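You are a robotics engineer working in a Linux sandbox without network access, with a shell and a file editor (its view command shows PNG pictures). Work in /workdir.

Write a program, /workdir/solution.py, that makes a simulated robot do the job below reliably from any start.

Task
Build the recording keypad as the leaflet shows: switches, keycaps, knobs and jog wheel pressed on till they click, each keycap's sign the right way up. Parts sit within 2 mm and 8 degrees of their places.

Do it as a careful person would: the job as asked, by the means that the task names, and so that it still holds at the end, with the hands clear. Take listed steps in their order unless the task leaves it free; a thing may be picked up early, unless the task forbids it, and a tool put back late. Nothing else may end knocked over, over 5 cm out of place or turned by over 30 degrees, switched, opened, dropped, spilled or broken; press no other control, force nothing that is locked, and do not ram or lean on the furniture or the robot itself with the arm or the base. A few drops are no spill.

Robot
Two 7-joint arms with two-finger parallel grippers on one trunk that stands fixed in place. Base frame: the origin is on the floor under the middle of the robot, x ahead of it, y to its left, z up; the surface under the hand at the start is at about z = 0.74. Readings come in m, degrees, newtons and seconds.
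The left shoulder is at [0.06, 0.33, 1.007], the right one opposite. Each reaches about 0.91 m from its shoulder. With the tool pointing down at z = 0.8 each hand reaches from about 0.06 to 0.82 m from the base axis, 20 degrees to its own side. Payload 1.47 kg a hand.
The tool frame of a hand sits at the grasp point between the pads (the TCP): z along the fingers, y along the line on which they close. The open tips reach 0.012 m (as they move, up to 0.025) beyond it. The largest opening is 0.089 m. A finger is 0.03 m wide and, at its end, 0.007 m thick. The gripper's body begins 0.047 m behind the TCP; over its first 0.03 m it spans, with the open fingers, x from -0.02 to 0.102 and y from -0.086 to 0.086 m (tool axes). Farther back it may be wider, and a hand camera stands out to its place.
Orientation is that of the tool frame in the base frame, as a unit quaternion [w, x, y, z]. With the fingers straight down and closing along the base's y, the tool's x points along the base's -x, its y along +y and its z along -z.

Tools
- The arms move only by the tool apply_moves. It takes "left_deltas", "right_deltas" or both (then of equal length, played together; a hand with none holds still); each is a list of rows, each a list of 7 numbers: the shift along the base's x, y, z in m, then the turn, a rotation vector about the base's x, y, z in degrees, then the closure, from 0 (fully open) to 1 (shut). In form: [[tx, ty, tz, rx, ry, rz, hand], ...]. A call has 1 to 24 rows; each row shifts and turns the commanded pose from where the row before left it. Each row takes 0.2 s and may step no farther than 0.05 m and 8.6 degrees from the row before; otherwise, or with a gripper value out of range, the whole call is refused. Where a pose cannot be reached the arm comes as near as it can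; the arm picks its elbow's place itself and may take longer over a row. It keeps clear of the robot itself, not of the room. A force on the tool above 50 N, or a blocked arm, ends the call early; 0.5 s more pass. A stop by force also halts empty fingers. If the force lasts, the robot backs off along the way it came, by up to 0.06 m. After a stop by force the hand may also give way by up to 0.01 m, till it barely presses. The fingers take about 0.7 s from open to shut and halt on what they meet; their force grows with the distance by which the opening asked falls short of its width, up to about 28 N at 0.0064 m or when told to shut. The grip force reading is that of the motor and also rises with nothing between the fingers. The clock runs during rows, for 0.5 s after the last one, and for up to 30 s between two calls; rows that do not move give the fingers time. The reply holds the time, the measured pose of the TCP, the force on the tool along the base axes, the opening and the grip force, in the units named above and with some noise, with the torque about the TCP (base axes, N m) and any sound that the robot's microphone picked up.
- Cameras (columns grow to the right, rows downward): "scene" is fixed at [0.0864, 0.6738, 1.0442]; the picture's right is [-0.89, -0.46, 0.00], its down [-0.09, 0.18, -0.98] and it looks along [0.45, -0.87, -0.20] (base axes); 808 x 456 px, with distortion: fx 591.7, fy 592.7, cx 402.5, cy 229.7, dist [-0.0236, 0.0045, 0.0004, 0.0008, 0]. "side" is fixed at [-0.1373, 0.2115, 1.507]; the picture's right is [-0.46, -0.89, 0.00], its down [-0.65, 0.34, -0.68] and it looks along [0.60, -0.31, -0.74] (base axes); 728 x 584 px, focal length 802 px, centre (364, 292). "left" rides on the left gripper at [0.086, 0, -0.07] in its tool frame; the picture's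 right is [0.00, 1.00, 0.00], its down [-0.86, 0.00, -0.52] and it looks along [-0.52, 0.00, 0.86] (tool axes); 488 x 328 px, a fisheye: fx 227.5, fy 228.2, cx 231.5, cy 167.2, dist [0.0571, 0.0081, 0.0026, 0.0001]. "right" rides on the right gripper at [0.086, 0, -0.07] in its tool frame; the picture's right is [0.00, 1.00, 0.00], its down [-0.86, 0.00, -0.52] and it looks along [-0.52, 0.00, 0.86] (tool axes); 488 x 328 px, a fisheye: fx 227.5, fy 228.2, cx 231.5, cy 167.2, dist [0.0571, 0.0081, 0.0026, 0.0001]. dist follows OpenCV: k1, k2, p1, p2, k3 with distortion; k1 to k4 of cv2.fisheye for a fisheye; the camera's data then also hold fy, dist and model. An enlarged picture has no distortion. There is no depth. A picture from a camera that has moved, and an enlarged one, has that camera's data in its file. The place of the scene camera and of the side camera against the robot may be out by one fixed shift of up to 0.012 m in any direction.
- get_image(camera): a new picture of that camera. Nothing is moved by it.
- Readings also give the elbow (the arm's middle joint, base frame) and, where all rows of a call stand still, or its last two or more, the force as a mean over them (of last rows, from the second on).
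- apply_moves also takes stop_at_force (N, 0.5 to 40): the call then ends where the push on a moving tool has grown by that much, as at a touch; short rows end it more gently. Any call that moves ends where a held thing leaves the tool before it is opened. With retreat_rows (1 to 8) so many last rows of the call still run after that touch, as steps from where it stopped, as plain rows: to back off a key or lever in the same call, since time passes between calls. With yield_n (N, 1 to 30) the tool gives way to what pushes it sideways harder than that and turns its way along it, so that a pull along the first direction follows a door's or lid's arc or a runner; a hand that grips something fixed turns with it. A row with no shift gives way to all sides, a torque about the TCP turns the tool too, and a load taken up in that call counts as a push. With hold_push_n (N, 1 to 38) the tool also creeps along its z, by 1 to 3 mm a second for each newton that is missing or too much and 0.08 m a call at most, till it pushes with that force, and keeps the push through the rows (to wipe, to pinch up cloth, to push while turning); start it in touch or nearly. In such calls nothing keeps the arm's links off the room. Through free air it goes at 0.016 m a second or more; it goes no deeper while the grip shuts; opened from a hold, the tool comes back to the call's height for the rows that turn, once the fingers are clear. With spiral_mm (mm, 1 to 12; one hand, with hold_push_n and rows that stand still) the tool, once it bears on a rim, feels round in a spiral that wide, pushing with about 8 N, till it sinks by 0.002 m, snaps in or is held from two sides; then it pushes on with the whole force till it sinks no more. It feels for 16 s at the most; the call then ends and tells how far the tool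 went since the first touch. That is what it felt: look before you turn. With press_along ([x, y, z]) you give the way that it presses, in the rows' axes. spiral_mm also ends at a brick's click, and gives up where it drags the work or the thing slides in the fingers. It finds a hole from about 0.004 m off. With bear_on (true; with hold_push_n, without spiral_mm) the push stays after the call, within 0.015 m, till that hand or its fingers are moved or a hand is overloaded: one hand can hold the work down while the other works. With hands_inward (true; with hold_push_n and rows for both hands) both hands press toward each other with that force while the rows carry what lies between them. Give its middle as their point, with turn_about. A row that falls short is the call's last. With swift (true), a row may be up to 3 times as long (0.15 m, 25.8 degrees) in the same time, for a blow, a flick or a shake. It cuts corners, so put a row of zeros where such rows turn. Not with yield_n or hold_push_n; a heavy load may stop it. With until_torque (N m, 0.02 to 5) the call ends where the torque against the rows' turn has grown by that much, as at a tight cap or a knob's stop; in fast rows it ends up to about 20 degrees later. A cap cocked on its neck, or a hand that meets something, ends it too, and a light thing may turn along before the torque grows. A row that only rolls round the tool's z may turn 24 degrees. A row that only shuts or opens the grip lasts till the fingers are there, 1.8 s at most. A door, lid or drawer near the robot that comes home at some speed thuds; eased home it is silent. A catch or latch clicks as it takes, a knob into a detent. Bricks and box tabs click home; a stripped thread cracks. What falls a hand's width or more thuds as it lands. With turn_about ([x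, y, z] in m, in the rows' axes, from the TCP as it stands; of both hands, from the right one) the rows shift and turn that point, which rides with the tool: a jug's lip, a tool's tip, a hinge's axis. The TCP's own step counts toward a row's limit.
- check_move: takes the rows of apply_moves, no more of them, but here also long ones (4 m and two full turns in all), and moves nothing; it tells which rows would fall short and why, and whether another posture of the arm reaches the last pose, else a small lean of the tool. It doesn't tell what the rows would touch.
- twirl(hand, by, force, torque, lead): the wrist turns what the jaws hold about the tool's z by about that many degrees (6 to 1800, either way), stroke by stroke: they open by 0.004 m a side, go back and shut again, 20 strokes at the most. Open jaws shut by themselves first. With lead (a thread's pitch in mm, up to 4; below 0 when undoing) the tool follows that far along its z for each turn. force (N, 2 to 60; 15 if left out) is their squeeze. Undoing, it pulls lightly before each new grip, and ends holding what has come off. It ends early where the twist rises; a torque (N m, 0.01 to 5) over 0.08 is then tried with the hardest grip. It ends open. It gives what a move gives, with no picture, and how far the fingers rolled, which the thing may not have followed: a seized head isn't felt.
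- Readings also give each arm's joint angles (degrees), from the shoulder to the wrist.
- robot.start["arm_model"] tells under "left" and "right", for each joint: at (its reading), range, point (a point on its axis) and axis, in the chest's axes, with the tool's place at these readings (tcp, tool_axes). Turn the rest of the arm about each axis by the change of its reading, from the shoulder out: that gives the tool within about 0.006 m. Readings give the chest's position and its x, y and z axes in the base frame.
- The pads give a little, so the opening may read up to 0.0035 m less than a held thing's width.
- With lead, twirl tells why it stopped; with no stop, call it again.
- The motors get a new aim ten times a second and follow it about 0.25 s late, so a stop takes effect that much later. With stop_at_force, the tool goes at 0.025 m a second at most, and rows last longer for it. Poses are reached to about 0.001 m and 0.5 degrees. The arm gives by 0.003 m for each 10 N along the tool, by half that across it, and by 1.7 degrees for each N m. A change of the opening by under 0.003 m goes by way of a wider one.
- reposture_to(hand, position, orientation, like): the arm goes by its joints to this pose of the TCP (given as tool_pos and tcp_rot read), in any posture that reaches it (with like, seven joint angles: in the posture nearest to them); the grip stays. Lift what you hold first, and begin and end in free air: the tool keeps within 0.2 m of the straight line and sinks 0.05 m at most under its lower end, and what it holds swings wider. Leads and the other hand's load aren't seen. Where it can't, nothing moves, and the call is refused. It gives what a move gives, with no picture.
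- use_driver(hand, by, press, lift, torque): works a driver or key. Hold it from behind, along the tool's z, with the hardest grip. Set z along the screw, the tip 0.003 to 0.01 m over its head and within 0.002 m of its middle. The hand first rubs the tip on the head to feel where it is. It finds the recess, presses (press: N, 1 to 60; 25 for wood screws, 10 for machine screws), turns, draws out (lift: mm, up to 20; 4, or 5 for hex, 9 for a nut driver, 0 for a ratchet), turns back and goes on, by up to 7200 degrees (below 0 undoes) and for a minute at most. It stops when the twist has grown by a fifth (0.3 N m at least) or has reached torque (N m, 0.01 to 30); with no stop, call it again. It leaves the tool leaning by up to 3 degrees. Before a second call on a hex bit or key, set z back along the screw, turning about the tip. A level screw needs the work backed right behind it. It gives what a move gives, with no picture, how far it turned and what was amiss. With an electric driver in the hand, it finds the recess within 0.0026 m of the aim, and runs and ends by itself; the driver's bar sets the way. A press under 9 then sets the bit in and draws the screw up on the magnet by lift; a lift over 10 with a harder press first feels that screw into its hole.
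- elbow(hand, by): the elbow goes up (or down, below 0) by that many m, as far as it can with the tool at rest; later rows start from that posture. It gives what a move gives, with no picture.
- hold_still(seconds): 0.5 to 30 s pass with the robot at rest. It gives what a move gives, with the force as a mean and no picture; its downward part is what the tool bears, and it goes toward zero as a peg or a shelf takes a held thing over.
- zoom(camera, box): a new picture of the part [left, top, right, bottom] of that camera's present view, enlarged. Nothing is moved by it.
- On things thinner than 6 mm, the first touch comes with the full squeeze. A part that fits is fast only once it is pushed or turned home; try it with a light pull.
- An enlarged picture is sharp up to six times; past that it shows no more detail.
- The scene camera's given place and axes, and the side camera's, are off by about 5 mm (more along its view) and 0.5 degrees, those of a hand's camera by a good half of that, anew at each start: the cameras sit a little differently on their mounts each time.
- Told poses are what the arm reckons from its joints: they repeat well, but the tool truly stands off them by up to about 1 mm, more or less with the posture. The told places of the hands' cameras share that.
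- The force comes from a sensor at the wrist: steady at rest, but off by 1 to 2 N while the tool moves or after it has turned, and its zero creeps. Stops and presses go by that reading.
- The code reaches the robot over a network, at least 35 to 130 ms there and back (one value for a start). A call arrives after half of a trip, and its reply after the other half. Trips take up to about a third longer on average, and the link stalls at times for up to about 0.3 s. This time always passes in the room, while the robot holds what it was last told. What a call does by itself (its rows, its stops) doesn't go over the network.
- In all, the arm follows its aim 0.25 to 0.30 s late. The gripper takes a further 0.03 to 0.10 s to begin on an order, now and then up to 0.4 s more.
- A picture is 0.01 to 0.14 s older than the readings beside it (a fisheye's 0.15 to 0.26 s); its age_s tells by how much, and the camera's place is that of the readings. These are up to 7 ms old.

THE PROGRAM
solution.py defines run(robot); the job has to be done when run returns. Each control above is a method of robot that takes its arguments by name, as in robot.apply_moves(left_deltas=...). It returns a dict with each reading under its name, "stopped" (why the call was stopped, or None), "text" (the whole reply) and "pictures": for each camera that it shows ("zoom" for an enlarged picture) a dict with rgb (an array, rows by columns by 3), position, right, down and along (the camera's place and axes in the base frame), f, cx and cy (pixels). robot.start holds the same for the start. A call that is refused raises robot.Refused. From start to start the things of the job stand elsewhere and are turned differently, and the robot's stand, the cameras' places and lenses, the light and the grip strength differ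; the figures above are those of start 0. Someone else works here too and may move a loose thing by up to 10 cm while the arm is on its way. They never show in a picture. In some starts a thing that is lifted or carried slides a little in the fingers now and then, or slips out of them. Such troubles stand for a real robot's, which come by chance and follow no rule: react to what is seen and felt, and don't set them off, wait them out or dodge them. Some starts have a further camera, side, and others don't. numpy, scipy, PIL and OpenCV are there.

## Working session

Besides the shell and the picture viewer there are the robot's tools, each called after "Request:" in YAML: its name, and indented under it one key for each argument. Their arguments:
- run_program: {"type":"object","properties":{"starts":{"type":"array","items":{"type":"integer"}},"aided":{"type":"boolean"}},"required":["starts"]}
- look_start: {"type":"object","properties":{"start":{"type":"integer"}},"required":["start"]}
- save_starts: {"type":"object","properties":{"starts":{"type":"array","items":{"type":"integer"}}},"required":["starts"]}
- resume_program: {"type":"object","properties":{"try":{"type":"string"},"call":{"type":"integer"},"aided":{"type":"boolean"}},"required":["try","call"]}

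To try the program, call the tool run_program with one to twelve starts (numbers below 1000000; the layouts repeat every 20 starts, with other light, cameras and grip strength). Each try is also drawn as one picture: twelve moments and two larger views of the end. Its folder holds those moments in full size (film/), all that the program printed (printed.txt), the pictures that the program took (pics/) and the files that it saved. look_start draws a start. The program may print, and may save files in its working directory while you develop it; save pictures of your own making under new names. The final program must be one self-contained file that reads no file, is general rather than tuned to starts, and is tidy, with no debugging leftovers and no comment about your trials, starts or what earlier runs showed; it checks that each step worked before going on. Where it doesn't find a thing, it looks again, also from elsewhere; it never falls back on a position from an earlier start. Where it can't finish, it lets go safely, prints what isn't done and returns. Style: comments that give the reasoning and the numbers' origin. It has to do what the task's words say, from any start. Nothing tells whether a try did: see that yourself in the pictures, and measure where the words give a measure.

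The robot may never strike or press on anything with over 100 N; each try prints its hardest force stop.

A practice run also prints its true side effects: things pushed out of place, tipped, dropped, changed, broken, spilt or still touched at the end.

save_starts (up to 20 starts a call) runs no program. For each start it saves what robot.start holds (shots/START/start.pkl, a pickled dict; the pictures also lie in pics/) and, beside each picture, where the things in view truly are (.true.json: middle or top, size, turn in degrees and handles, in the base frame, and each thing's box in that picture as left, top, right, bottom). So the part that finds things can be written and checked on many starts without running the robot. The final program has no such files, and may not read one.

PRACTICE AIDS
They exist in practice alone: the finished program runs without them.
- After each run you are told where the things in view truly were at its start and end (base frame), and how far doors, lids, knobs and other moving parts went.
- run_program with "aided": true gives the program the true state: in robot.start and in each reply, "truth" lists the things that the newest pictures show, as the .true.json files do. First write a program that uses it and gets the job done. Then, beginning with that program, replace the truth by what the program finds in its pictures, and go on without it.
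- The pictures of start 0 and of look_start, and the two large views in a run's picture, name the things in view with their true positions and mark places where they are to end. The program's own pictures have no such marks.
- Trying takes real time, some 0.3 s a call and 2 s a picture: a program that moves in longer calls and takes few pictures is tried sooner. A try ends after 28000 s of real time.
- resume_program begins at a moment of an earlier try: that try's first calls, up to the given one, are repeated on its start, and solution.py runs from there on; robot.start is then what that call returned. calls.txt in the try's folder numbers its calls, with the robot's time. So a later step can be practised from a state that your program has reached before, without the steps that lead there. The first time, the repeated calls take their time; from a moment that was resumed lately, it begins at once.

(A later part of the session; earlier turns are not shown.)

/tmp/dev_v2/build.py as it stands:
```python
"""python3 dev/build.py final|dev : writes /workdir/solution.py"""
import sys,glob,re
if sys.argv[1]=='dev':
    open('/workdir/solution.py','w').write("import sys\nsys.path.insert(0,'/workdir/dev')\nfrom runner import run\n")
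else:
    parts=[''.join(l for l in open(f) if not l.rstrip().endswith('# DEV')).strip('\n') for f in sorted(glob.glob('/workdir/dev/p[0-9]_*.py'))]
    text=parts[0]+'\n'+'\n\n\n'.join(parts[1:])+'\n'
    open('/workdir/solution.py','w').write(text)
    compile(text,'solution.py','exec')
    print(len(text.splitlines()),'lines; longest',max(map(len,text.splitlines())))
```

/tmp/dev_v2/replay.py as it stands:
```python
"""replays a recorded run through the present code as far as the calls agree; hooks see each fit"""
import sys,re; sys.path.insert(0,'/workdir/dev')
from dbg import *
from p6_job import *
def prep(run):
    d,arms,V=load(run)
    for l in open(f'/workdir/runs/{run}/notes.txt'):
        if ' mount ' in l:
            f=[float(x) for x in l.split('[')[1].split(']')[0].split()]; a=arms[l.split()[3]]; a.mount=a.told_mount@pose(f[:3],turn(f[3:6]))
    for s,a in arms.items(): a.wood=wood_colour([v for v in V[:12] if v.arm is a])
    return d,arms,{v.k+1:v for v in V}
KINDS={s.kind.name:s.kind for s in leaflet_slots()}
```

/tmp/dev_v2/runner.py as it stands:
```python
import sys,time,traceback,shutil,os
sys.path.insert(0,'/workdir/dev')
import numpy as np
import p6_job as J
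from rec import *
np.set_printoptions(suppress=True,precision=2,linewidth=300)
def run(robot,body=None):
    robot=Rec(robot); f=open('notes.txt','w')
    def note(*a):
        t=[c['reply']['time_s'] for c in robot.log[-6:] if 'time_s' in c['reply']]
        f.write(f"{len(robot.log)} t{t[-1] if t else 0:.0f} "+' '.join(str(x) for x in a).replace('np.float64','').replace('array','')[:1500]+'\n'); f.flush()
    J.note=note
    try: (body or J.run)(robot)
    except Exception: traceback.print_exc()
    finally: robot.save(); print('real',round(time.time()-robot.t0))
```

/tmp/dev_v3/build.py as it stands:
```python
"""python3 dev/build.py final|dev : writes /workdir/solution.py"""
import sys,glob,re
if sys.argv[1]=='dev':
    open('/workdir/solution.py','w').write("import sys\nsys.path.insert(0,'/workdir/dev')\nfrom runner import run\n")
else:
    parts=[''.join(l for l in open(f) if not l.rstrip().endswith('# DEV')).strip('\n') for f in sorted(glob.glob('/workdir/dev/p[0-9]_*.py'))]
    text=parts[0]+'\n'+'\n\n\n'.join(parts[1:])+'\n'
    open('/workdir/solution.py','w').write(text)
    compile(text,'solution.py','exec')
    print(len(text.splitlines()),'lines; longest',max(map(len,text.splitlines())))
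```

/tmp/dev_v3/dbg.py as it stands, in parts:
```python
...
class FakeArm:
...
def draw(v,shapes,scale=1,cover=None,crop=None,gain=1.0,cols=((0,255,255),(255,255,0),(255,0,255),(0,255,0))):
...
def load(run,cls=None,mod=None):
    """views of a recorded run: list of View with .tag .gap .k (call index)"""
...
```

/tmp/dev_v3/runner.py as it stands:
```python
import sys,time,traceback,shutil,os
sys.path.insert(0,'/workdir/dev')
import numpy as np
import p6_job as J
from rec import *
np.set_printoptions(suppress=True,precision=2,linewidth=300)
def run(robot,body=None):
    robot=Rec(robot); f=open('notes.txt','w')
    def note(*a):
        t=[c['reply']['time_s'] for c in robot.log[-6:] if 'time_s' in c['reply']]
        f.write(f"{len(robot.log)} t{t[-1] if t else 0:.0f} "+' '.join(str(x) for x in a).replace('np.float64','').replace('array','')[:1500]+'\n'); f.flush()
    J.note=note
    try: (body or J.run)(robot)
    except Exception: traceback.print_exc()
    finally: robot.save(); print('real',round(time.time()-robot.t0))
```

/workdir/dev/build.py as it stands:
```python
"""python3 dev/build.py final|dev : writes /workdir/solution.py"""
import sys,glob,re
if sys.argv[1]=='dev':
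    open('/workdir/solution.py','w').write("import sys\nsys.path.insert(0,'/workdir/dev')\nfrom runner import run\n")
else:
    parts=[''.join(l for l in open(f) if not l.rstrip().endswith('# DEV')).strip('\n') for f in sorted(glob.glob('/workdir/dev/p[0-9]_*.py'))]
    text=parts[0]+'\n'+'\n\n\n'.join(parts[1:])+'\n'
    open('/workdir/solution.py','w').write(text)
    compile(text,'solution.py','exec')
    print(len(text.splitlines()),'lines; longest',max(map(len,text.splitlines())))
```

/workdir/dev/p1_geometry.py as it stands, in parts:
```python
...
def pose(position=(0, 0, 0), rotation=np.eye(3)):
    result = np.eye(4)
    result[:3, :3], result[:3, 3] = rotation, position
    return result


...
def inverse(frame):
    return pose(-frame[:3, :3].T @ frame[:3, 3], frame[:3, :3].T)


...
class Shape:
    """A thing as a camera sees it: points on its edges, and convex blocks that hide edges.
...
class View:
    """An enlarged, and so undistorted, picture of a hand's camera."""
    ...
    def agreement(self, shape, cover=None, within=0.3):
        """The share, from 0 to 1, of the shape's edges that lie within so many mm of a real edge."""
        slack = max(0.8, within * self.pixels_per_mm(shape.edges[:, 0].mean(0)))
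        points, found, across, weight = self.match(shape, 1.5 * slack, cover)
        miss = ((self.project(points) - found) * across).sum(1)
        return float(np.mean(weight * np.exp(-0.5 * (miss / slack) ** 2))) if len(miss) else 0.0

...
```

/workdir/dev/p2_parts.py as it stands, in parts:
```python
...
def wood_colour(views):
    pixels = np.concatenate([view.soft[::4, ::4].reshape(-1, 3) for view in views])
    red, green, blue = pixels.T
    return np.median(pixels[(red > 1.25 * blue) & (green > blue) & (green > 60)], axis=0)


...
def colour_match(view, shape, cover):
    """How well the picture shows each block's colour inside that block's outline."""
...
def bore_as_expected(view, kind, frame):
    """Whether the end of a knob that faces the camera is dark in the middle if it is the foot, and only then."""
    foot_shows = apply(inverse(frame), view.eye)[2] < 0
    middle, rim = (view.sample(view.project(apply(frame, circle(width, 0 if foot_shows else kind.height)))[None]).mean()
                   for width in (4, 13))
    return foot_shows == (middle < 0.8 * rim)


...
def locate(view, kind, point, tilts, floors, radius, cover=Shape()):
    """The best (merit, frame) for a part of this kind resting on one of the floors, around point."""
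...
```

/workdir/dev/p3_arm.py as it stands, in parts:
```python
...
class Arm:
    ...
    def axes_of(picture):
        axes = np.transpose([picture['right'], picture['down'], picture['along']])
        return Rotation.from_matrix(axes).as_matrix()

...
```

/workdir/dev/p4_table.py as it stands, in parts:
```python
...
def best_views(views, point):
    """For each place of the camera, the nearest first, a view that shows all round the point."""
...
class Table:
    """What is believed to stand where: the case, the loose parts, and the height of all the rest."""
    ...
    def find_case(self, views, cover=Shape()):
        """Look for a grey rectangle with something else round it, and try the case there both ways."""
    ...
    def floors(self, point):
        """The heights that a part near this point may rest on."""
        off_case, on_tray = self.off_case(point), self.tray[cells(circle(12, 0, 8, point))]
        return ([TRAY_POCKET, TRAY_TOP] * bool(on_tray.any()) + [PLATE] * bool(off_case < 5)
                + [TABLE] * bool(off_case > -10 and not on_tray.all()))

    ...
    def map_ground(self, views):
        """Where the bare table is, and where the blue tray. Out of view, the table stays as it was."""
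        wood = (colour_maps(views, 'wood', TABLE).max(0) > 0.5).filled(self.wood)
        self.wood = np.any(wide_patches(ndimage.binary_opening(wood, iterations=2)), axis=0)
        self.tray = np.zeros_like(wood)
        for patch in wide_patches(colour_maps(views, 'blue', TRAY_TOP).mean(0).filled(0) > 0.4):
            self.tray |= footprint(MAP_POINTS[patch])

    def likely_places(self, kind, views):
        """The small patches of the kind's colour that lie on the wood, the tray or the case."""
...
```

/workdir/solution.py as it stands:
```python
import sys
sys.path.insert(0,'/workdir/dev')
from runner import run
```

```bash
cd /workdir; python3 dev/build.py final; awk 'length>120{print FILENAME": "FNR": "length}' solution.py; grep -n "note(" solution.py | head; python3 -c "import solution"; df -h /workdir | tail -1; du -sh runs
```

```text
1584 lines; longest 120
/dev/vda        252G  7.8G   74G  10% /
5.2G	runs
```

Request:
run_program:
  starts: [19,36]

```text
start 19: the program ran to its end; ended at 645 s after 422 calls; force stops 0; side effects: none; picture: runs/014_start19/film.png
truly, at the start (base frame, m): keypad case middle [0.443, -0.019, 0.757], turned -170.0 degrees; key switch middle [0.26, 0.297, 0.749], turned -61.0 degrees; key switch middle [0.305, 0.31, 0.749], turned 115.0 degrees; key switch middle [0.343, 0.293, 0.749], turned -121.0 degrees; key switch middle [0.386, 0.139, 0.754], turned -74.0 degrees; key switch middle [0.409, 0.24, 0.754], turned -74.0 degrees; key switch middle [0.385, 0.302, 0.749], turned -98.0 degrees; key switch middle [0.426, 0.182, 0.754], turned -74.0 degrees; key switch middle [0.434, 0.153, 0.754], turned -74.0 degrees; blue keycap middle [0.362, -0.201, 0.745], turned 3.0 degrees; black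 keycap middle [0.27, -0.236, 0.745], turned 137.0 degrees; green keycap middle [0.454, -0.21, 0.745], turned 48.0 degrees; red keycap middle [0.286, -0.07, 0.745], turned 58.0 degrees; orange keycap middle [0.452, -0.305, 0.745], turned -50.0 degrees; purple keycap middle [0.26, -0.155, 0.745], turned 7.0 degrees; yellow keycap middle [0.586, -0.086, 0.745], turned -107.0 degrees
truly, at the end (base frame, m): keypad case middle [0.443, -0.019, 0.757], turned -169.0 degrees; key switch middle [0.505, 0.039, 0.763], turned -79.0 degrees; key switch middle [0.456, 0.03, 0.763], turned 100.0 degrees; key switch middle [0.481, 0.035, 0.763], turned -169.0 degrees; key switch middle [0.489, -0.01, 0.763], turned -79.0 degrees; key switch middle [0.44, -0.019, 0.763], turned -79.0 degrees; key switch middle [0.432, 0.025, 0.763], turned -169.0 degrees; key switch middle [0.465, -0.014, 0.763], turned -80.0 degrees; key switch middle [0.514, -0.005, 0.763], turned 11.0 degrees; blue keycap middle [0.505, 0.039, 0.775], turned -169.0 degrees; black keycap middle [0.481, 0.035, 0.775], turned -170.0 degrees; green keycap middle [0.456, 0.03, 0.775], turned -170.0 degrees; red keycap middle [0.432, 0.025, 0.775], turned -169.0 degrees; orange keycap middle [0.514, -0.005, 0.775], turned -170.0 degrees; purple keycap middle [0.489, -0.01, 0.775], turned -170.0 degrees; yellow keycap middle [0.465, -0.014, 0.775], turned -169.0 degrees
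All parts clicked and were seen home.

start 36: the program ran to its end; ended at 1864 s after 1088 calls; force stops 0; side effects: mic capsule old tipped; mic capsule old was pushed out of place; mic capsule holder was pushed out of place; picture: runs/014_start36/film.png
truly, at the start (base frame, m): keypad case middle [0.568, 0.111, 0.757], turned 5.0 degrees; key switch middle [0.459, 0.388, 0.749], turned -33.0 degrees; key switch middle [0.472, 0.296, 0.749], turned 32.0 degrees; key switch middle [0.404, 0.201, 0.749], turned -64.0 degrees; key switch middle [0.43, 0.267, 0.749], turned 88.0 degrees; key switch middle [0.501, 0.335, 0.749], turned -68.0 degrees; key switch middle [0.571, 0.389, 0.749], turned 10.0 degrees; key switch middle [0.636, 0.27, 0.754], turned -73.0 degrees; key switch middle [0.644, 0.241, 0.754], turned -73.0 degrees; blue keycap middle [0.5, -0.075, 0.745], turned -65.0 degrees; black keycap middle [0.423, -0.175, 0.745], turned -77.0 degrees; green keycap middle [0.741, -0.016, 0.745], turned -96.0 degrees; red keycap middle [0.401, 0.08, 0.745], turned -84.0 degrees; orange keycap middle [0.604, -0.128, 0.745], turned 119.0 degrees; purple keycap middle [0.549, -0.118, 0.745], turned -162.0 degrees; yellow keycap middle [0.722, -0.056, 0.745], turned 149.0 degrees
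truly, at the end (base frame, m): keypad case middle [0.567, 0.11, 0.757], turned 5.0 degrees; key switch middle [0.499, 0.059, 0.763], turned -85.0 degrees; key switch middle [0.521, 0.105, 0.763], turned 5.0 degrees; key switch middle [0.496, 0.103, 0.763], turned 5.0 degrees; key switch middle [0.57, 0.109, 0.763], turned 95.0 degrees; key switch middle [0.545, 0.107, 0.763], turned -85.0 degrees; key switch middle [0.524, 0.06, 0.763], turned 5.0 degrees; key switch middle [0.574, 0.064, 0.763], turned -85.0 degrees; key switch middle [0.549, 0.062, 0.763], turned -85.0 degrees; blue keycap middle [0.499, 0.059, 0.775], turned 5.0 degrees; black keycap middle [0.524, 0.06, 0.775], turned 4.0 degrees; green keycap middle [0.549, 0.062, 0.775], turned 4.0 degrees; red keycap middle [0.574, 0.064, 0.775], turned 5.0 degrees; orange keycap middle [0.496, 0.103, 0.775], turned 5.0 degrees; purple keycap middle [0.521, 0.105, 0.775], turned 5.0 degrees; yellow keycap middle [0.545, 0.107, 0.775], turned 5.0 degrees
jog wheel: the jog wheel is not where it was seen
jog wheel: the hand met something on its way down
jog wheel: the arm fell short
jog wheel: the arm fell short
jog wheel: the arm fell short
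jog wheel: the arm fell short
jog wheel: the arm fell short
jog wheel: the case is not where it was
jog wheel: the arm fell short
jog wheel: the part has slipped out of the fingers
jog wheel: the jog wheel has slid too far in the fingers
jog wheel: the arm fell short
jog wheel: the arm fell short
jog wheel: the case is not where it was
All parts clicked and were seen home.
```

View /workdir/runs/014_start36/film.png

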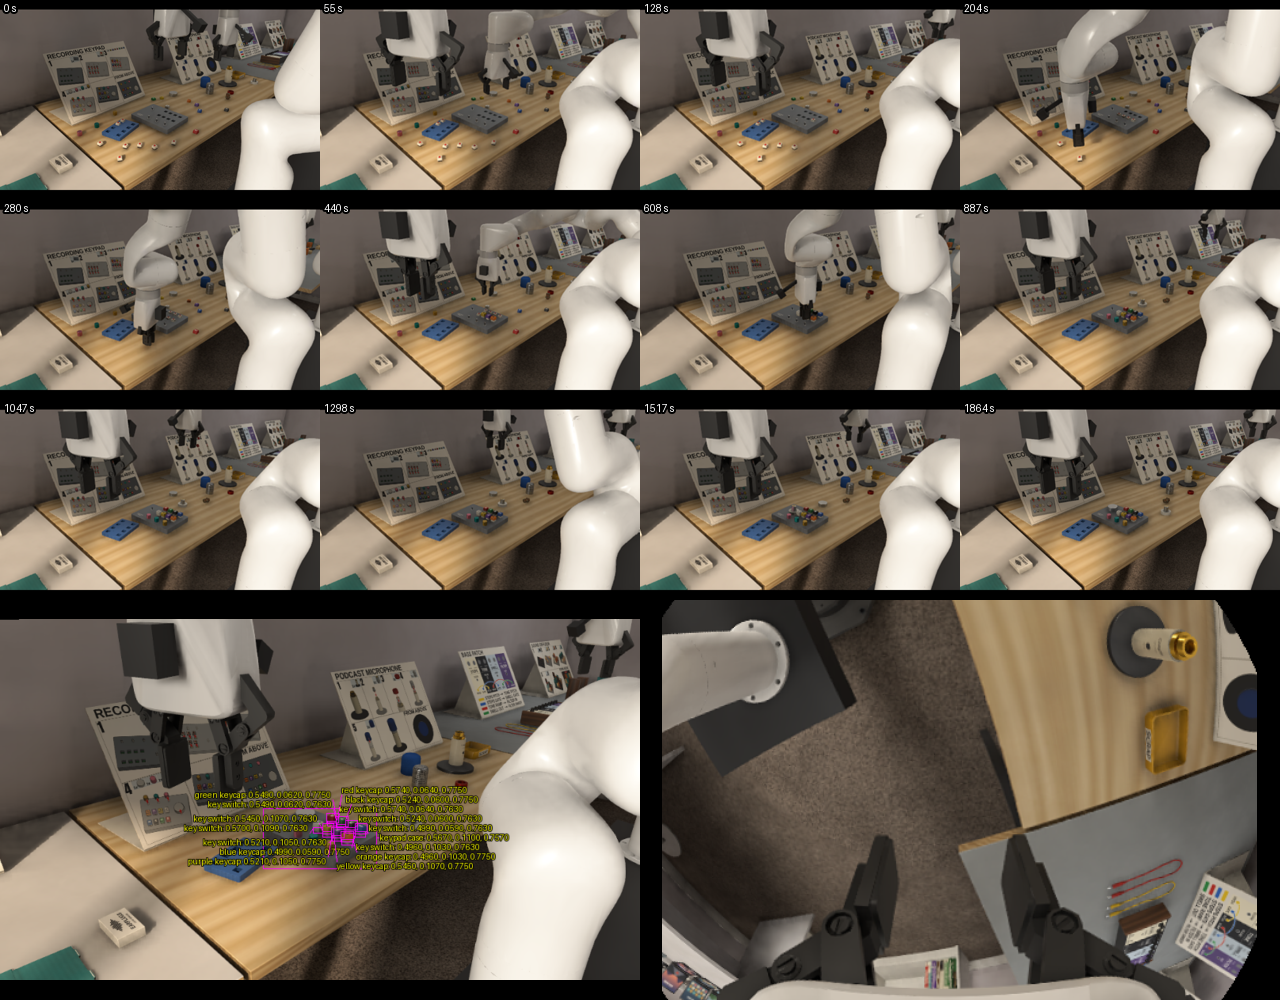

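```bash
cd /workdir/runs/014_start36; ls | head; ls pics | wc -l; ls pics | sed -n 1,10p; head -c 1500 calls.txt; echo; wc calls.txt
```

```text
calls.txt
film
film.png
pics
printed.txt
solution.py
664
000_left.json
000_left.png
000_right.json
000_right.png
000_scene.json
000_scene.png
000_side.json
000_side.png
007_zoom.json
007_zoom.png
1 1.1 s apply_moves
2 3.7 s reposture_to
3 4.5 s apply_moves
4 6.8 s reposture_to
5 8.8 s apply_moves
6 8.9 s zoom
7 9.0 s zoom
8 11.1 s apply_moves
9 11.2 s zoom
10 11.3 s zoom
11 13.3 s apply_moves
12 13.4 s zoom
13 13.6 s zoom
14 14.4 s apply_moves
15 16.2 s reposture_to
16 18.2 s apply_moves
17 18.3 s zoom
18 18.4 s zoom
19 20.6 s apply_moves
20 20.8 s zoom
21 20.9 s zoom
22 22.9 s apply_moves
23 23.0 s zoom
24 23.1 s zoom
25 28.5 s apply_moves
26 28.6 s zoom
27 32.8 s apply_moves
28 32.9 s zoom
29 37.0 s apply_moves
30 37.1 s zoom
31 41.2 s apply_moves
32 41.3 s zoom
33 44.0 s apply_moves
34 49.6 s reposture_to
35 55.2 s apply_moves
36 56.8 s apply_moves
37 56.9 s zoom
38 61.0 s apply_moves
39 61.1 s zoom
40 65.2 s apply_moves
41 65.3 s zoom
42 69.4 s apply_moves
43 69.5 s zoom
44 102.9 s apply_moves
45 103.0 s zoom
46 104.9 s apply_moves
47 107.0 s apply_moves
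48 108.0 s apply_moves
49 111.6 s apply_moves
50 111.7 s zoom
51 112.2 s zoom
52 113.2 s apply_moves
53 114.1 s apply_moves
54 114.9 s apply_moves
55 115.8 s apply_moves
56 116.7 s apply_moves
57 118.2 s apply_moves
58 119.0 s apply_moves
59 119.8 s apply_moves
60 120.9 s apply_moves
61 122.1 s apply_moves
62 122.3 s zoom
63 124.3 s apply_moves
64 128.0 s reposture_to
65 134.1 s apply_moves
66 135.9 s apply_moves
67 136.0 s zoom
68 138.1 s apply_moves
69 140.1 s apply_moves
70 141.1 s apply_moves
71 144.2 s apply_moves
72 144.3 s zoom
73 144.7 s zoom
74 145.8 s apply_moves
75 146.6 s apply_moves
76 147.5 s apply_m
 1088  4352 24269 calls.txt
```

```bash
cd /workdir/runs/014_start36; cat pics/007_zoom.json; python3 - <<'E'
import json,glob,os
calls={int(l.split()[0]):l.split() for l in open('calls.txt')}
out=[]
for f in sorted(glob.glob('pics/*_zoom.json'),key=lambda f:int(os.path.basename(f).split('_')[0])):
    n=int(os.path.basename(f).split('_')[0]); d=json.load(open(f))
    out.append((n,d))
print(len(out),[n for n,_ in out][-200:])
E
```

```text
{"position": [0.5012, -0.3794, 1.1201], "right": [1.0, 0.0066, 0.0005], "down": [0.0054, -0.8552, 0.5183], "along": [0.0037, -0.5183, -0.8552], "f": 512.8, "cx": 451.6, "cy": 468.0, "age_s": 0.222}328 [560, 562, 563, 565, 571, 572, 582, 592, 594, 596, 597, 599, 600, 604, 605, 607, 608, 610, 611, 613, 618, 619, 627, 637, 638, 640, 641, 643, 644, 648, 649, 651, 652, 654, 655, 657, 663, 664, 674, 684, 685, 687, 688, 691, 692, 696, 697, 699, 700, 702, 703, 705, 710, 711, 722, 732, 733, 735, 736, 738, 739, 743, 744, 746, 747, 749, 750, 752, 759, 760, 770, 780, 781, 783, 784, 786, 787, 791, 792, 794, 795, 797, 798, 804, 809, 810, 812, 822, 823, 825, 826, 828, 829, 833, 834, 836, 837, 839, 840, 846, 851, 852, 862, 872, 873, 875,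 876, 878, 879, 884, 885, 887, 888, 890, 891, 896, 906, 907, 909, 910, 912, 913, 917, 918, 920, 921, 924, 925, 930, 935, 936, 946, 947, 949, 959, 960, 963, 964, 966, 967, 971, 972, 974, 975, 977, 978, 983, 988, 989, 996, 1007, 1008, 1010, 1011, 1013, 1014, 1018, 1019, 1021, 1022, 1024, 1025, 1030, 1035, 1042, 1048, 1049, 1059, 1069, 1070, 1072, 1073, 1075, 1076, 1080, 1081, 1083, 1084, 1086, 1087, 1091, 1097, 1098, 1100, 1110, 1111, 1113, 1114, 1116, 1117, 1121, 1122, 1124, 1125, 1127, 1128, 1133, 1138, 1139, 1147]
```

```bash
cd /workdir; cat > /tmp/pm.py <<'E'
"""pm.py RUN n n ... : montage of pics"""
import sys,json,cv2,numpy as np
run=sys.argv[1]; ims=[]
for n in sys.argv[2:]:
    im=cv2.imread(f'/workdir/runs/{run}/pics/{int(n):03d}_zoom.png'); d=json.load(open(f'/workdir/runs/{run}/pics/{int(n):03d}_zoom.json'))
    s=330/max(im.shape[:2]); im=cv2.resize(im,None,fx=s,fy=s,interpolation=cv2.INTER_AREA)
    t=np.zeros((330,330,3),np.uint8); t[:im.shape[0],:im.shape[1]]=im[:330,:330]
    cv2.putText(t,f"{n} {[round(v*1000) for v in d['position']]}",(3,14),0,0.45,(0,255,255),1); ims.append(t)
while len(ims)%5: ims.append(np.zeros((330,330,3),np.uint8))
cv2.imwrite('/workdir/view/v.png',np.vstack([np.hstack(ims[i:i+5]) for i in range(0,len(ims),5)]))
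E
python3 - <<'E'
import json,glob,os
ns=sorted(int(os.path.basename(f).split('_')[0]) for f in glob.glob('/workdir/runs/014_start36/pics/*_zoom.json'))
print([n for n in ns if 400<n<562])
E
python3 /tmp/pm.py 014_start36 565 571 572 582 613 618 619 627 657 663 664 674 705 710 711 722 752 759 760 770
```

```text
[404, 406, 411, 412, 424, 429, 435, 436, 447, 449, 454, 455, 465, 467, 472, 473, 483, 489, 491, 497, 498, 500, 501, 503, 504, 508, 509, 511, 512, 514, 515, 520, 527, 537, 544, 545, 548, 549, 551, 552, 556, 557, 559, 560]
```

View /workdir/view/v.png

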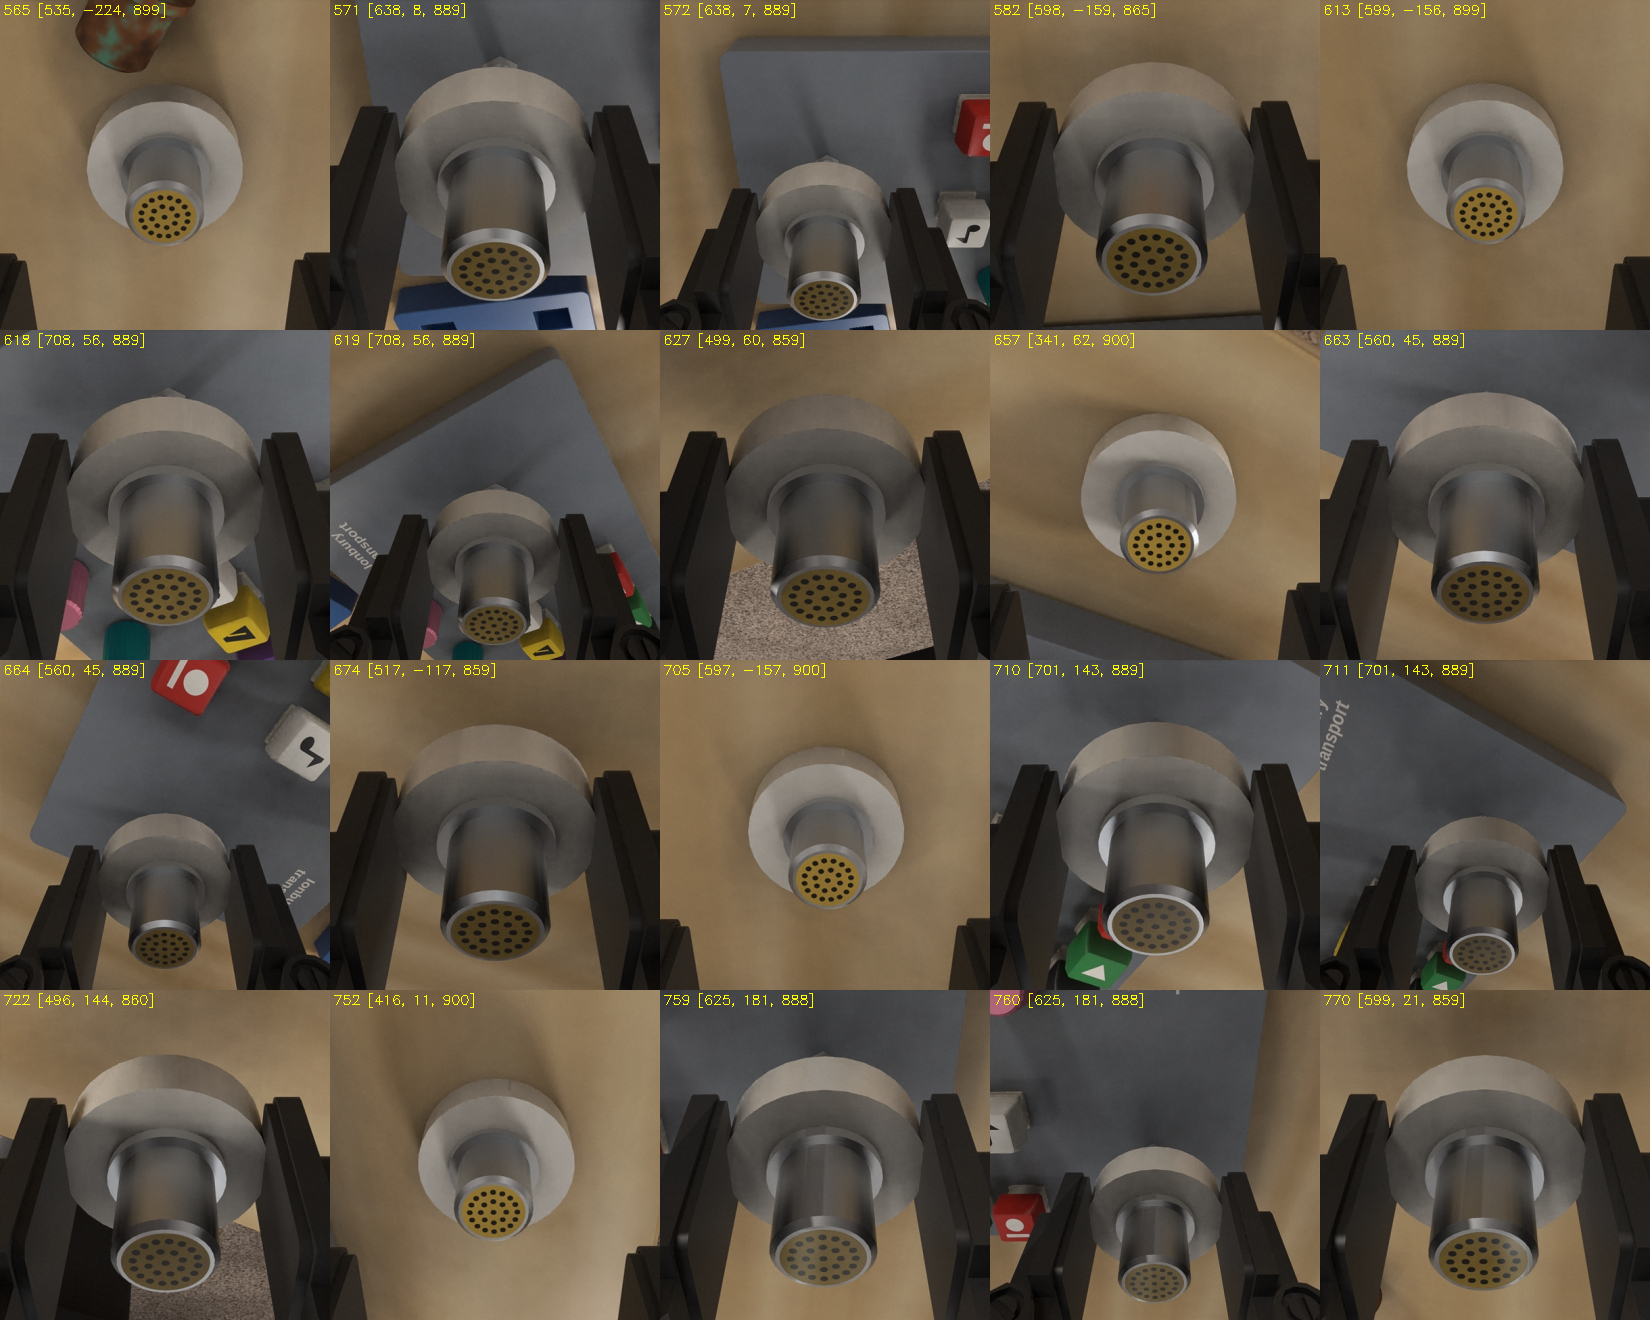

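```bash
cd /workdir; python3 /tmp/pm.py 014_start36 467 472 473 483 489 491 520 527 537 1030 1035 1042 1048 1049 1059 1091 1097 1098 1100 1133 1138 1139 1147 804 812; sed -n 478,545p runs/014_start36/calls.txt | tr '\n' ';'
```

```text
478 751.5 s apply_moves;479 757.0 s apply_moves;480 759.4 s apply_moves;481 759.5 s zoom;482 760.9 s apply_moves;483 762.3 s apply_moves;484 764.0 s apply_moves;485 765.0 s apply_moves;486 766.5 s apply_moves;487 768.4 s apply_moves;488 773.2 s reposture_to;489 779.4 s apply_moves;490 781.2 s apply_moves;491 781.3 s zoom;492 783.6 s apply_moves;493 785.9 s apply_moves;494 787.1 s apply_moves;495 789.1 s apply_moves;496 793.3 s reposture_to;497 795.9 s apply_moves;498 796.0 s zoom;499 796.1 s zoom;500 798.2 s apply_moves;501 798.3 s zoom;502 798.4 s zoom;503 800.4 s apply_moves;504 800.5 s zoom;505 800.7 s zoom;506 801.5 s apply_moves;507 803.6 s reposture_to;508 806.0 s apply_moves;509 806.1 s zoom;510 806.3 s zoom;511 808.3 s apply_moves;512 808.4 s zoom;513 808.5 s zoom;514 810.6 s apply_moves;515 810.7 s zoom;516 810.8 s zoom;517 823.1 s apply_moves;518 823.2 s zoom;519 835.3 s apply_moves;520 837.5 s apply_moves;521 839.1 s apply_moves;522 842.5 s apply_moves;523 842.6 s zoom;524 843.0 s zoom;525 844.3 s apply_moves;526 845.1 s apply_moves;527 846.0 s apply_moves;528 846.8 s apply_moves;529 847.6 s apply_moves;530 849.4 s apply_moves;531 866.7 s apply_moves;532 868.1 s apply_moves;533 871.0 s apply_moves;534 871.1 s zoom;535 872.6 s apply_moves;536 874.0 s apply_moves;537 876.1 s apply_moves;538 877.2 s apply_moves;539 878.6 s apply_moves;540 879.9 s apply_moves;541 881.9 s apply_moves;542 884.8 s reposture_to;543 886.8 s apply_moves;544 886.9 s zoom;545 887.0 s zoom;
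```

View /workdir/view/v.png

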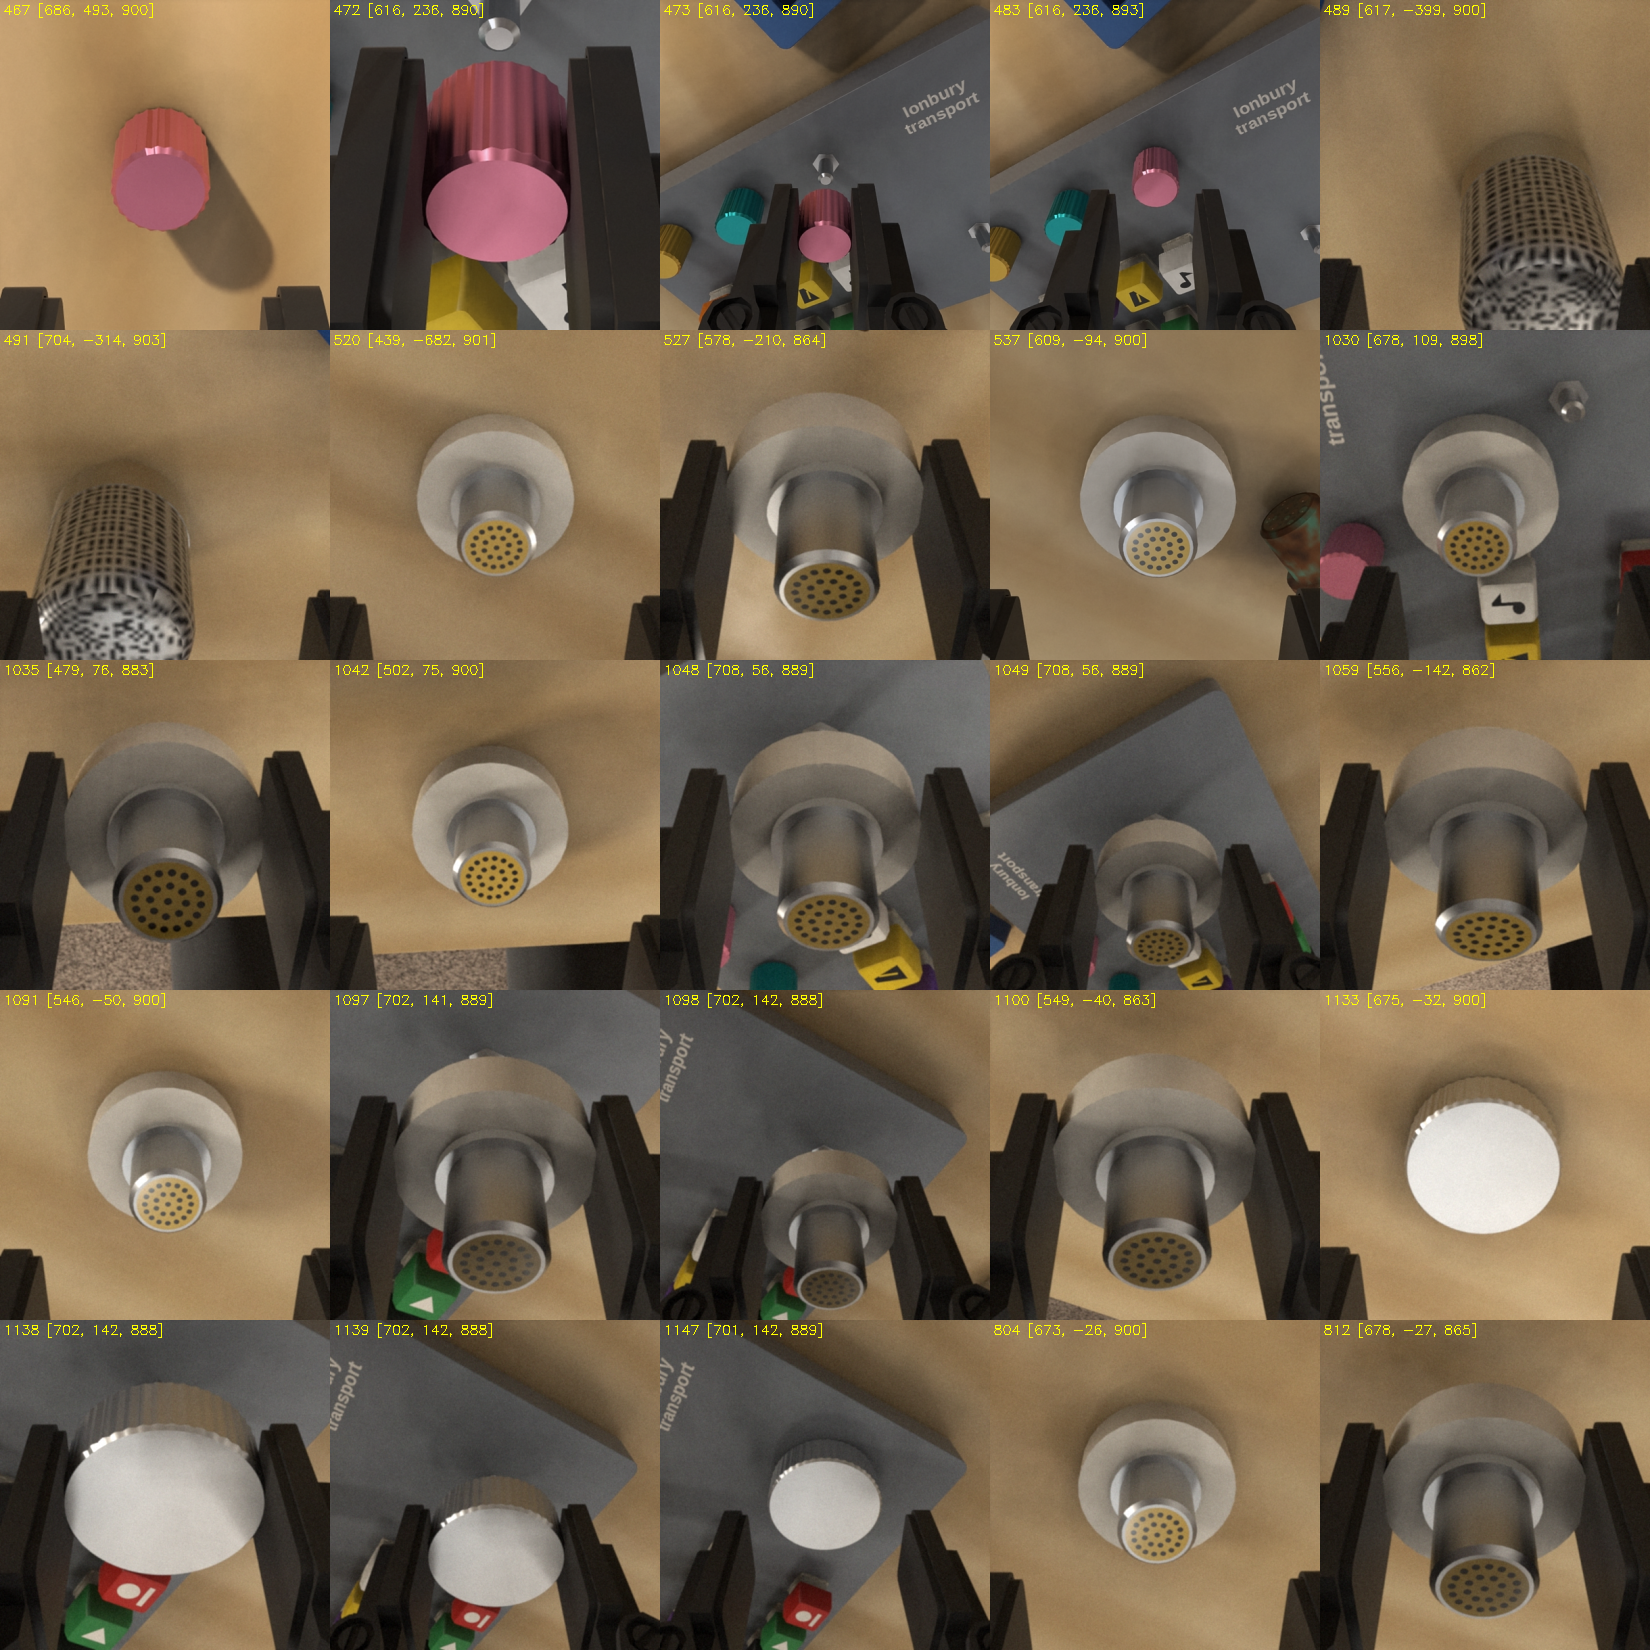

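```bash
cd /workdir; cat dev/replay.py; cat dev/dbg.py; cat /tmp/ex.py; ls data; ls runs/014_start36/pics | grep zoom.png | head -30 | tr '\n' ' '
```

```text
"""lazy access to a recorded run's pictures as Views"""
import sys,re; sys.path.insert(0,'/workdir/dev')
from dbg import *
from p6_job import *
class Lazy(dict):
    def __getitem__(s,k):
        p,tool,a,gap=dict.__getitem__(s,k); v=View(p,tool,a); v.gap=gap; v.k=k; return v
    def tool(s,k): return dict.__getitem__(s,k)[1]
def surveys(V):
    ks=sorted(V); out=[]; i=0
    while i+11<len(ks):
        if all(V.tool(k)[2,3]>1000 for k in ks[i:i+12]): out.append(ks[i:i+12]); i+=12
        else: i+=1
    return out
def prep(run):
    d=pickle.load(open(f'/workdir/runs/{run}/log.pkl','rb')); arms={s:Arm(Stub(d['start']),s) for s in ('left','right')}; V=Lazy()
    for k,c in enumerate(d['log'],1):
        if c['name']=='zoom' and 'pictures' in c['reply']:
            a=arms[c['args']['camera']]; p=c['reply']['pictures']['zoom']
            V[k]=(p,pose(a.position,a.axes_of(p)@a.told_mount[:3,:3].T),a,a.gap)
        elif 'left_tool_pos' in c['reply']:
            for a in arms.values(): a.read(c['reply'])
    for l in open(f'/workdir/runs/{run}/notes.txt'):
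        if ' mount ' in l:
            f=[float(x) for x in l.split('[')[1].split(']')[0].split()]; a=arms[l.split()[3]]; a.mount=a.told_mount@pose(f[:3],turn(f[3:6]))
    first=[V[k] for k in sorted(V)[:12]]
    for s,a in arms.items(): a.wood=wood_colour([v for v in first if v.arm is a])
    return d,arms,V
KINDS={s.kind.name:s.kind for s in sum(leaflet_steps(),[])}
def stored(run):
    D=pickle.load(open(f'/workdir/data/{run}.pkl','rb')); out=[]
    for S in D['S']:
        arms={s:FakeArm() for s in D['mount']}
        for s,a in arms.items(): a.mount=D['mount'][s]
        views=[View(p,t,arms[s]) for p,t,s in S]
        for a in arms.values(): a.wood=wood_colour([v for v in views if v.arm is a])
        out.append(views)
    return out
import sys,pickle,numpy as np,cv2
sys.path.insert(0,'/workdir/dev')
from mont import mont
import p1_geometry as G
CAM_AXES = np.array([[0, 1, 0], [-0.8559, 0, -0.5171], [-0.5171, 0, 0.8559]]).T
class FakeArm:
    def __init__(s): s.mount=G.pose([86,0,-70],G.Rotation.from_matrix(CAM_AXES).as_matrix()); s.nominal=s.mount.copy()
def view_of(l,arm,cls=None):
    p=l['pic']; A=G.Rotation.from_matrix(np.array([p['right'],p['down'],p['along']]).T).as_matrix()
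    pos=l['pos'] if 'pos' in l else np.array(l['p'])*1e3
    v=(cls or G.View)(p,G.pose(pos,A@arm.nominal[:3,:3].T),arm); v.gap=l.get('gap'); v.tag=l.get('tag'); return v
def draw(v,shapes,scale=1,cover=None,crop=None,gain=1.0,cols=((0,255,255),(255,255,0),(255,0,255),(0,255,0))):
    im=np.clip(v.rgb[...,::-1]*float(gain),0,255).astype(np.uint8); o=np.zeros(2)
    if crop is not None:
        c=v.project(np.array(crop[0],float)); r=crop[1]*v.pixels_per_mm(np.array(crop[0],float)); n=crop[2]
        scale=n/(2*r); o=c-r
        im=cv2.warpAffine(im,np.array([[scale,0,-o[0]*scale],[0,scale,-o[1]*scale]]),(n,n),flags=cv2.INTER_CUBIC)
    else: im=cv2.warpAffine(im,np.array([[scale,0,0],[0,scale,0.]]),(int(488*scale),)*2,flags=cv2.INTER_CUBIC)
    im=np.ascontiguousarray(im)
    for s,c in zip(shapes,list(cols)*20):
        P,D=s.visible_edges(v.eye,cover)
        for u in (v.project(P)-o)*scale:
            if abs(u).max()<3000: cv2.circle(im,(int(u[0]*16),int(u[1]*16)),12,c,-1,cv2.LINE_AA,4)
    return im
HE={(20,'left'):([.65,-3.44,1.28],[.06,.03,-.57]),(20,'right'):([-3.83,.57,2.48],[.08,-.07,-.22]),(2,'left'):([-5.97,-1.63,8.14],[.11,.3,-.03]),(2,'right'):([-1.26,-1.62,3.76],[-.05,.15,.05]),(8,'left'):([-1.23,-2.94,-.13],[-.28,-.11,.04]),(8,'right'):([3.63,1.94,-4.89],[.23,.01,.12])}
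def arm_for(st,side):
    arm=FakeArm(); t,r=HE[st,side]; arm.mount=G.pose(arm.nominal[:3,3]+t,arm.nominal[:3,:3]@G.turn(r)); return arm
np.set_printoptions(suppress=True,precision=2,linewidth=200)
import p3_arm as A3
class Stub:
    def __init__(s,start): s.start=start
def load(run,cls=None,mod=None):
    """views of a recorded run: list of View with .tag .gap .k (call index)"""
    d=pickle.load(open(f'/workdir/runs/{run}/log.pkl','rb')); M=mod or A3
    arms={s:M.Arm(Stub(d['start']),s) for s in ('left','right')}; V=[]
    for k,c in enumerate(d['log']):
        if c['name']=='zoom':
            a=arms[c['args']['camera']]; p=c['reply']['pictures']['zoom']
            v=(cls or M.View)(p,G.pose(a.position,a.axes_of(p)@a.told_mount[:3,:3].T),a); v.tag=c['tag']; v.gap=a.gap; v.k=k; V.append(v)
        elif 'left_tool_pos' in c['reply']:
            for a in arms.values(): a.read(c['reply'])
    return d,arms,V
import sys,glob; sys.path.insert(0,'/workdir/dev')
from replay import *
for run in sys.argv[1:]:
    d,arms,V=prep(run); S=surveys(V)[:3]
    out=dict(mount={s:a.mount for s,a in arms.items()},S=[[(dict.__getitem__(V,k)[0],V.tool(k),dict.__getitem__(V,k)[2].side) for k in ks] for ks in S])
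    pickle.dump(out,open(f'/workdir/data/{run}.pkl','wb')); print(run,len(S),flush=True); del d,V,out
011_start8.pkl
012_start0.pkl
012_start1.pkl
012_start20.pkl
012_start3.pkl
012_start4.pkl
012_start5.pkl
013_start10.pkl
013_start11.pkl
013_start12.pkl
013_start13.pkl
013_start14.pkl
013_start15.pkl
013_start16.pkl
013_start17.pkl
013_start18.pkl
013_start6.pkl
013_start7.pkl
013_start9.pkl
007_zoom.png 008_zoom.png 010_zoom.png 011_zoom.png 014_zoom.png 015_zoom.png 019_zoom.png 020_zoom.png 023_zoom.png 024_zoom.png 026_zoom.png 027_zoom.png 030_zoom.png 032_zoom.png 035_zoom.png 037_zoom.png 045_zoom.png 048_zoom.png 050_zoom.png 053_zoom.png 056_zoom.png 062_zoom.png 063_zoom.png 075_zoom.png 082_zoom.png 088_zoom.png 089_zoom.png 1007_zoom.png 1008_zoom.png 1010_zoom.png 
```

```bash
cd /workdir; cat >> dev/replay.py <<'E'
import json
def pic_view(run,n,arm):
    d=json.load(open(f'/workdir/runs/{run}/pics/{n:03d}_zoom.json')); d['rgb']=cv2.imread(f'/workdir/runs/{run}/pics/{n:03d}_zoom.png')[...,::-1].copy()
    cam=pose(np.multiply(d['position'],1e3),Arm.axes_of(d)); v=View(d,cam@inverse(arm.mount),arm); v.k=n; return v
def pic_survey(run,ns):
    arms=[FakeArm(),FakeArm()]; views=[pic_view(run,n,arms[i//6]) for i,n in enumerate(ns)]
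    for a in arms: a.wood=wood_colour([v for v in views if v.arm is a])
    return views,arms
E
cat > /tmp/w1.py <<'E'
import sys; sys.path.insert(0,'/workdir/dev')
from replay import *
run='014_start36'
for ns in ([7,8,10,11,14,15,19,20,23,24,26,27],[497,498,500,501,503,504,508,509,511,512,514,515]):
    views,arms=pic_survey(run,ns); T=Table(); print(T.find_case(views),T.case[:3,3]); T.map_ground(views)
    kind=T.slots[-1].kind; ims=[]
    for p in T.likely_places(kind,views):
        for v in best_views(views,p)[:2]:
            sc,fr=locate(v,kind,p,(0,),T.floors(p),8)
            if fr is not None and sc>0.08:
                sh=kind.shape.at(fr)
                print(p.round(),v.k,round(sc,2),'agree',round(v.agreement(sh),2),'col',round(colour_match(v,sh,Shape()),2),bore_as_expected(v,kind,fr))
                im=draw(v,[sh],crop=(fr[:3,3],45,300)); cv2.putText(im,f'{sc:.2f}',(3,14),0,.5,(0,255,255)); ims.append(im)
    while len(ims)%5: ims.append(np.zeros_like(ims[0]))
    cv2.imwrite(f'/workdir/view/w{ns[0]}.png',np.vstack([np.hstack(ims[i:i+5]) for i in range(0,len(ims),5)]))
E
timeout 500 python3 /tmp/w1.py
```

```text
True [571.26 104.63 762.  ]
[ 720. -135.  752.] 11 0.49 agree 0.49 col 0.81 True
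[ 720. -135.  752.] 15 0.57 agree 0.57 col 0.78 True
[628. 160. 770.] 23 0.15 agree 0.15 col 0.55 True
[628. 160. 770.] 26 0.16 agree 0.16 col 0.49 True
[568. 158. 770.] 23 0.15 agree 0.15 col 0.59 True
[568. 158. 770.] 26 0.12 agree 0.12 col 0.58 True
[508. 152. 770.] 23 0.13 agree 0.13 col 0.59 True
[508. 152. 770.] 26 0.16 agree 0.16 col 0.61 True
[ 620. -310.  752.] 11 0.55 agree 0.55 col 0.73 True
[650.  78. 770.] 26 0.1 agree 0.1 col 0.52 True
[498.  48. 770.] 27 0.11 agree 0.19 col 0.53 False
[652. 105. 770.] 26 0.14 agree 0.14 col 0.53 True
[488.  75. 770.] 27 0.16 agree 0.16 col 0.53 True
[602.  52. 770.] 26 0.14 agree 0.14 col 0.54 True
[528.  48. 770.] 26 0.08 agree 0.15 col 0.46 False
[ 512. -602.  752.] 8 0.09 agree 0.12 col 0.38 True
[550.  75. 770.] 26 0.1 agree 0.11 col 0.49 TrueTraceback (most recent call last):
  File "/tmp/w1.py", line 5, in <module>
    views,arms=pic_survey(run,ns); T=Table(); print(T.find_case(views),T.case[:3,3]); T.map_ground(views)
                                                                       ~~~~~~^^^^^^
TypeError: 'NoneType' object is not subscriptable
```

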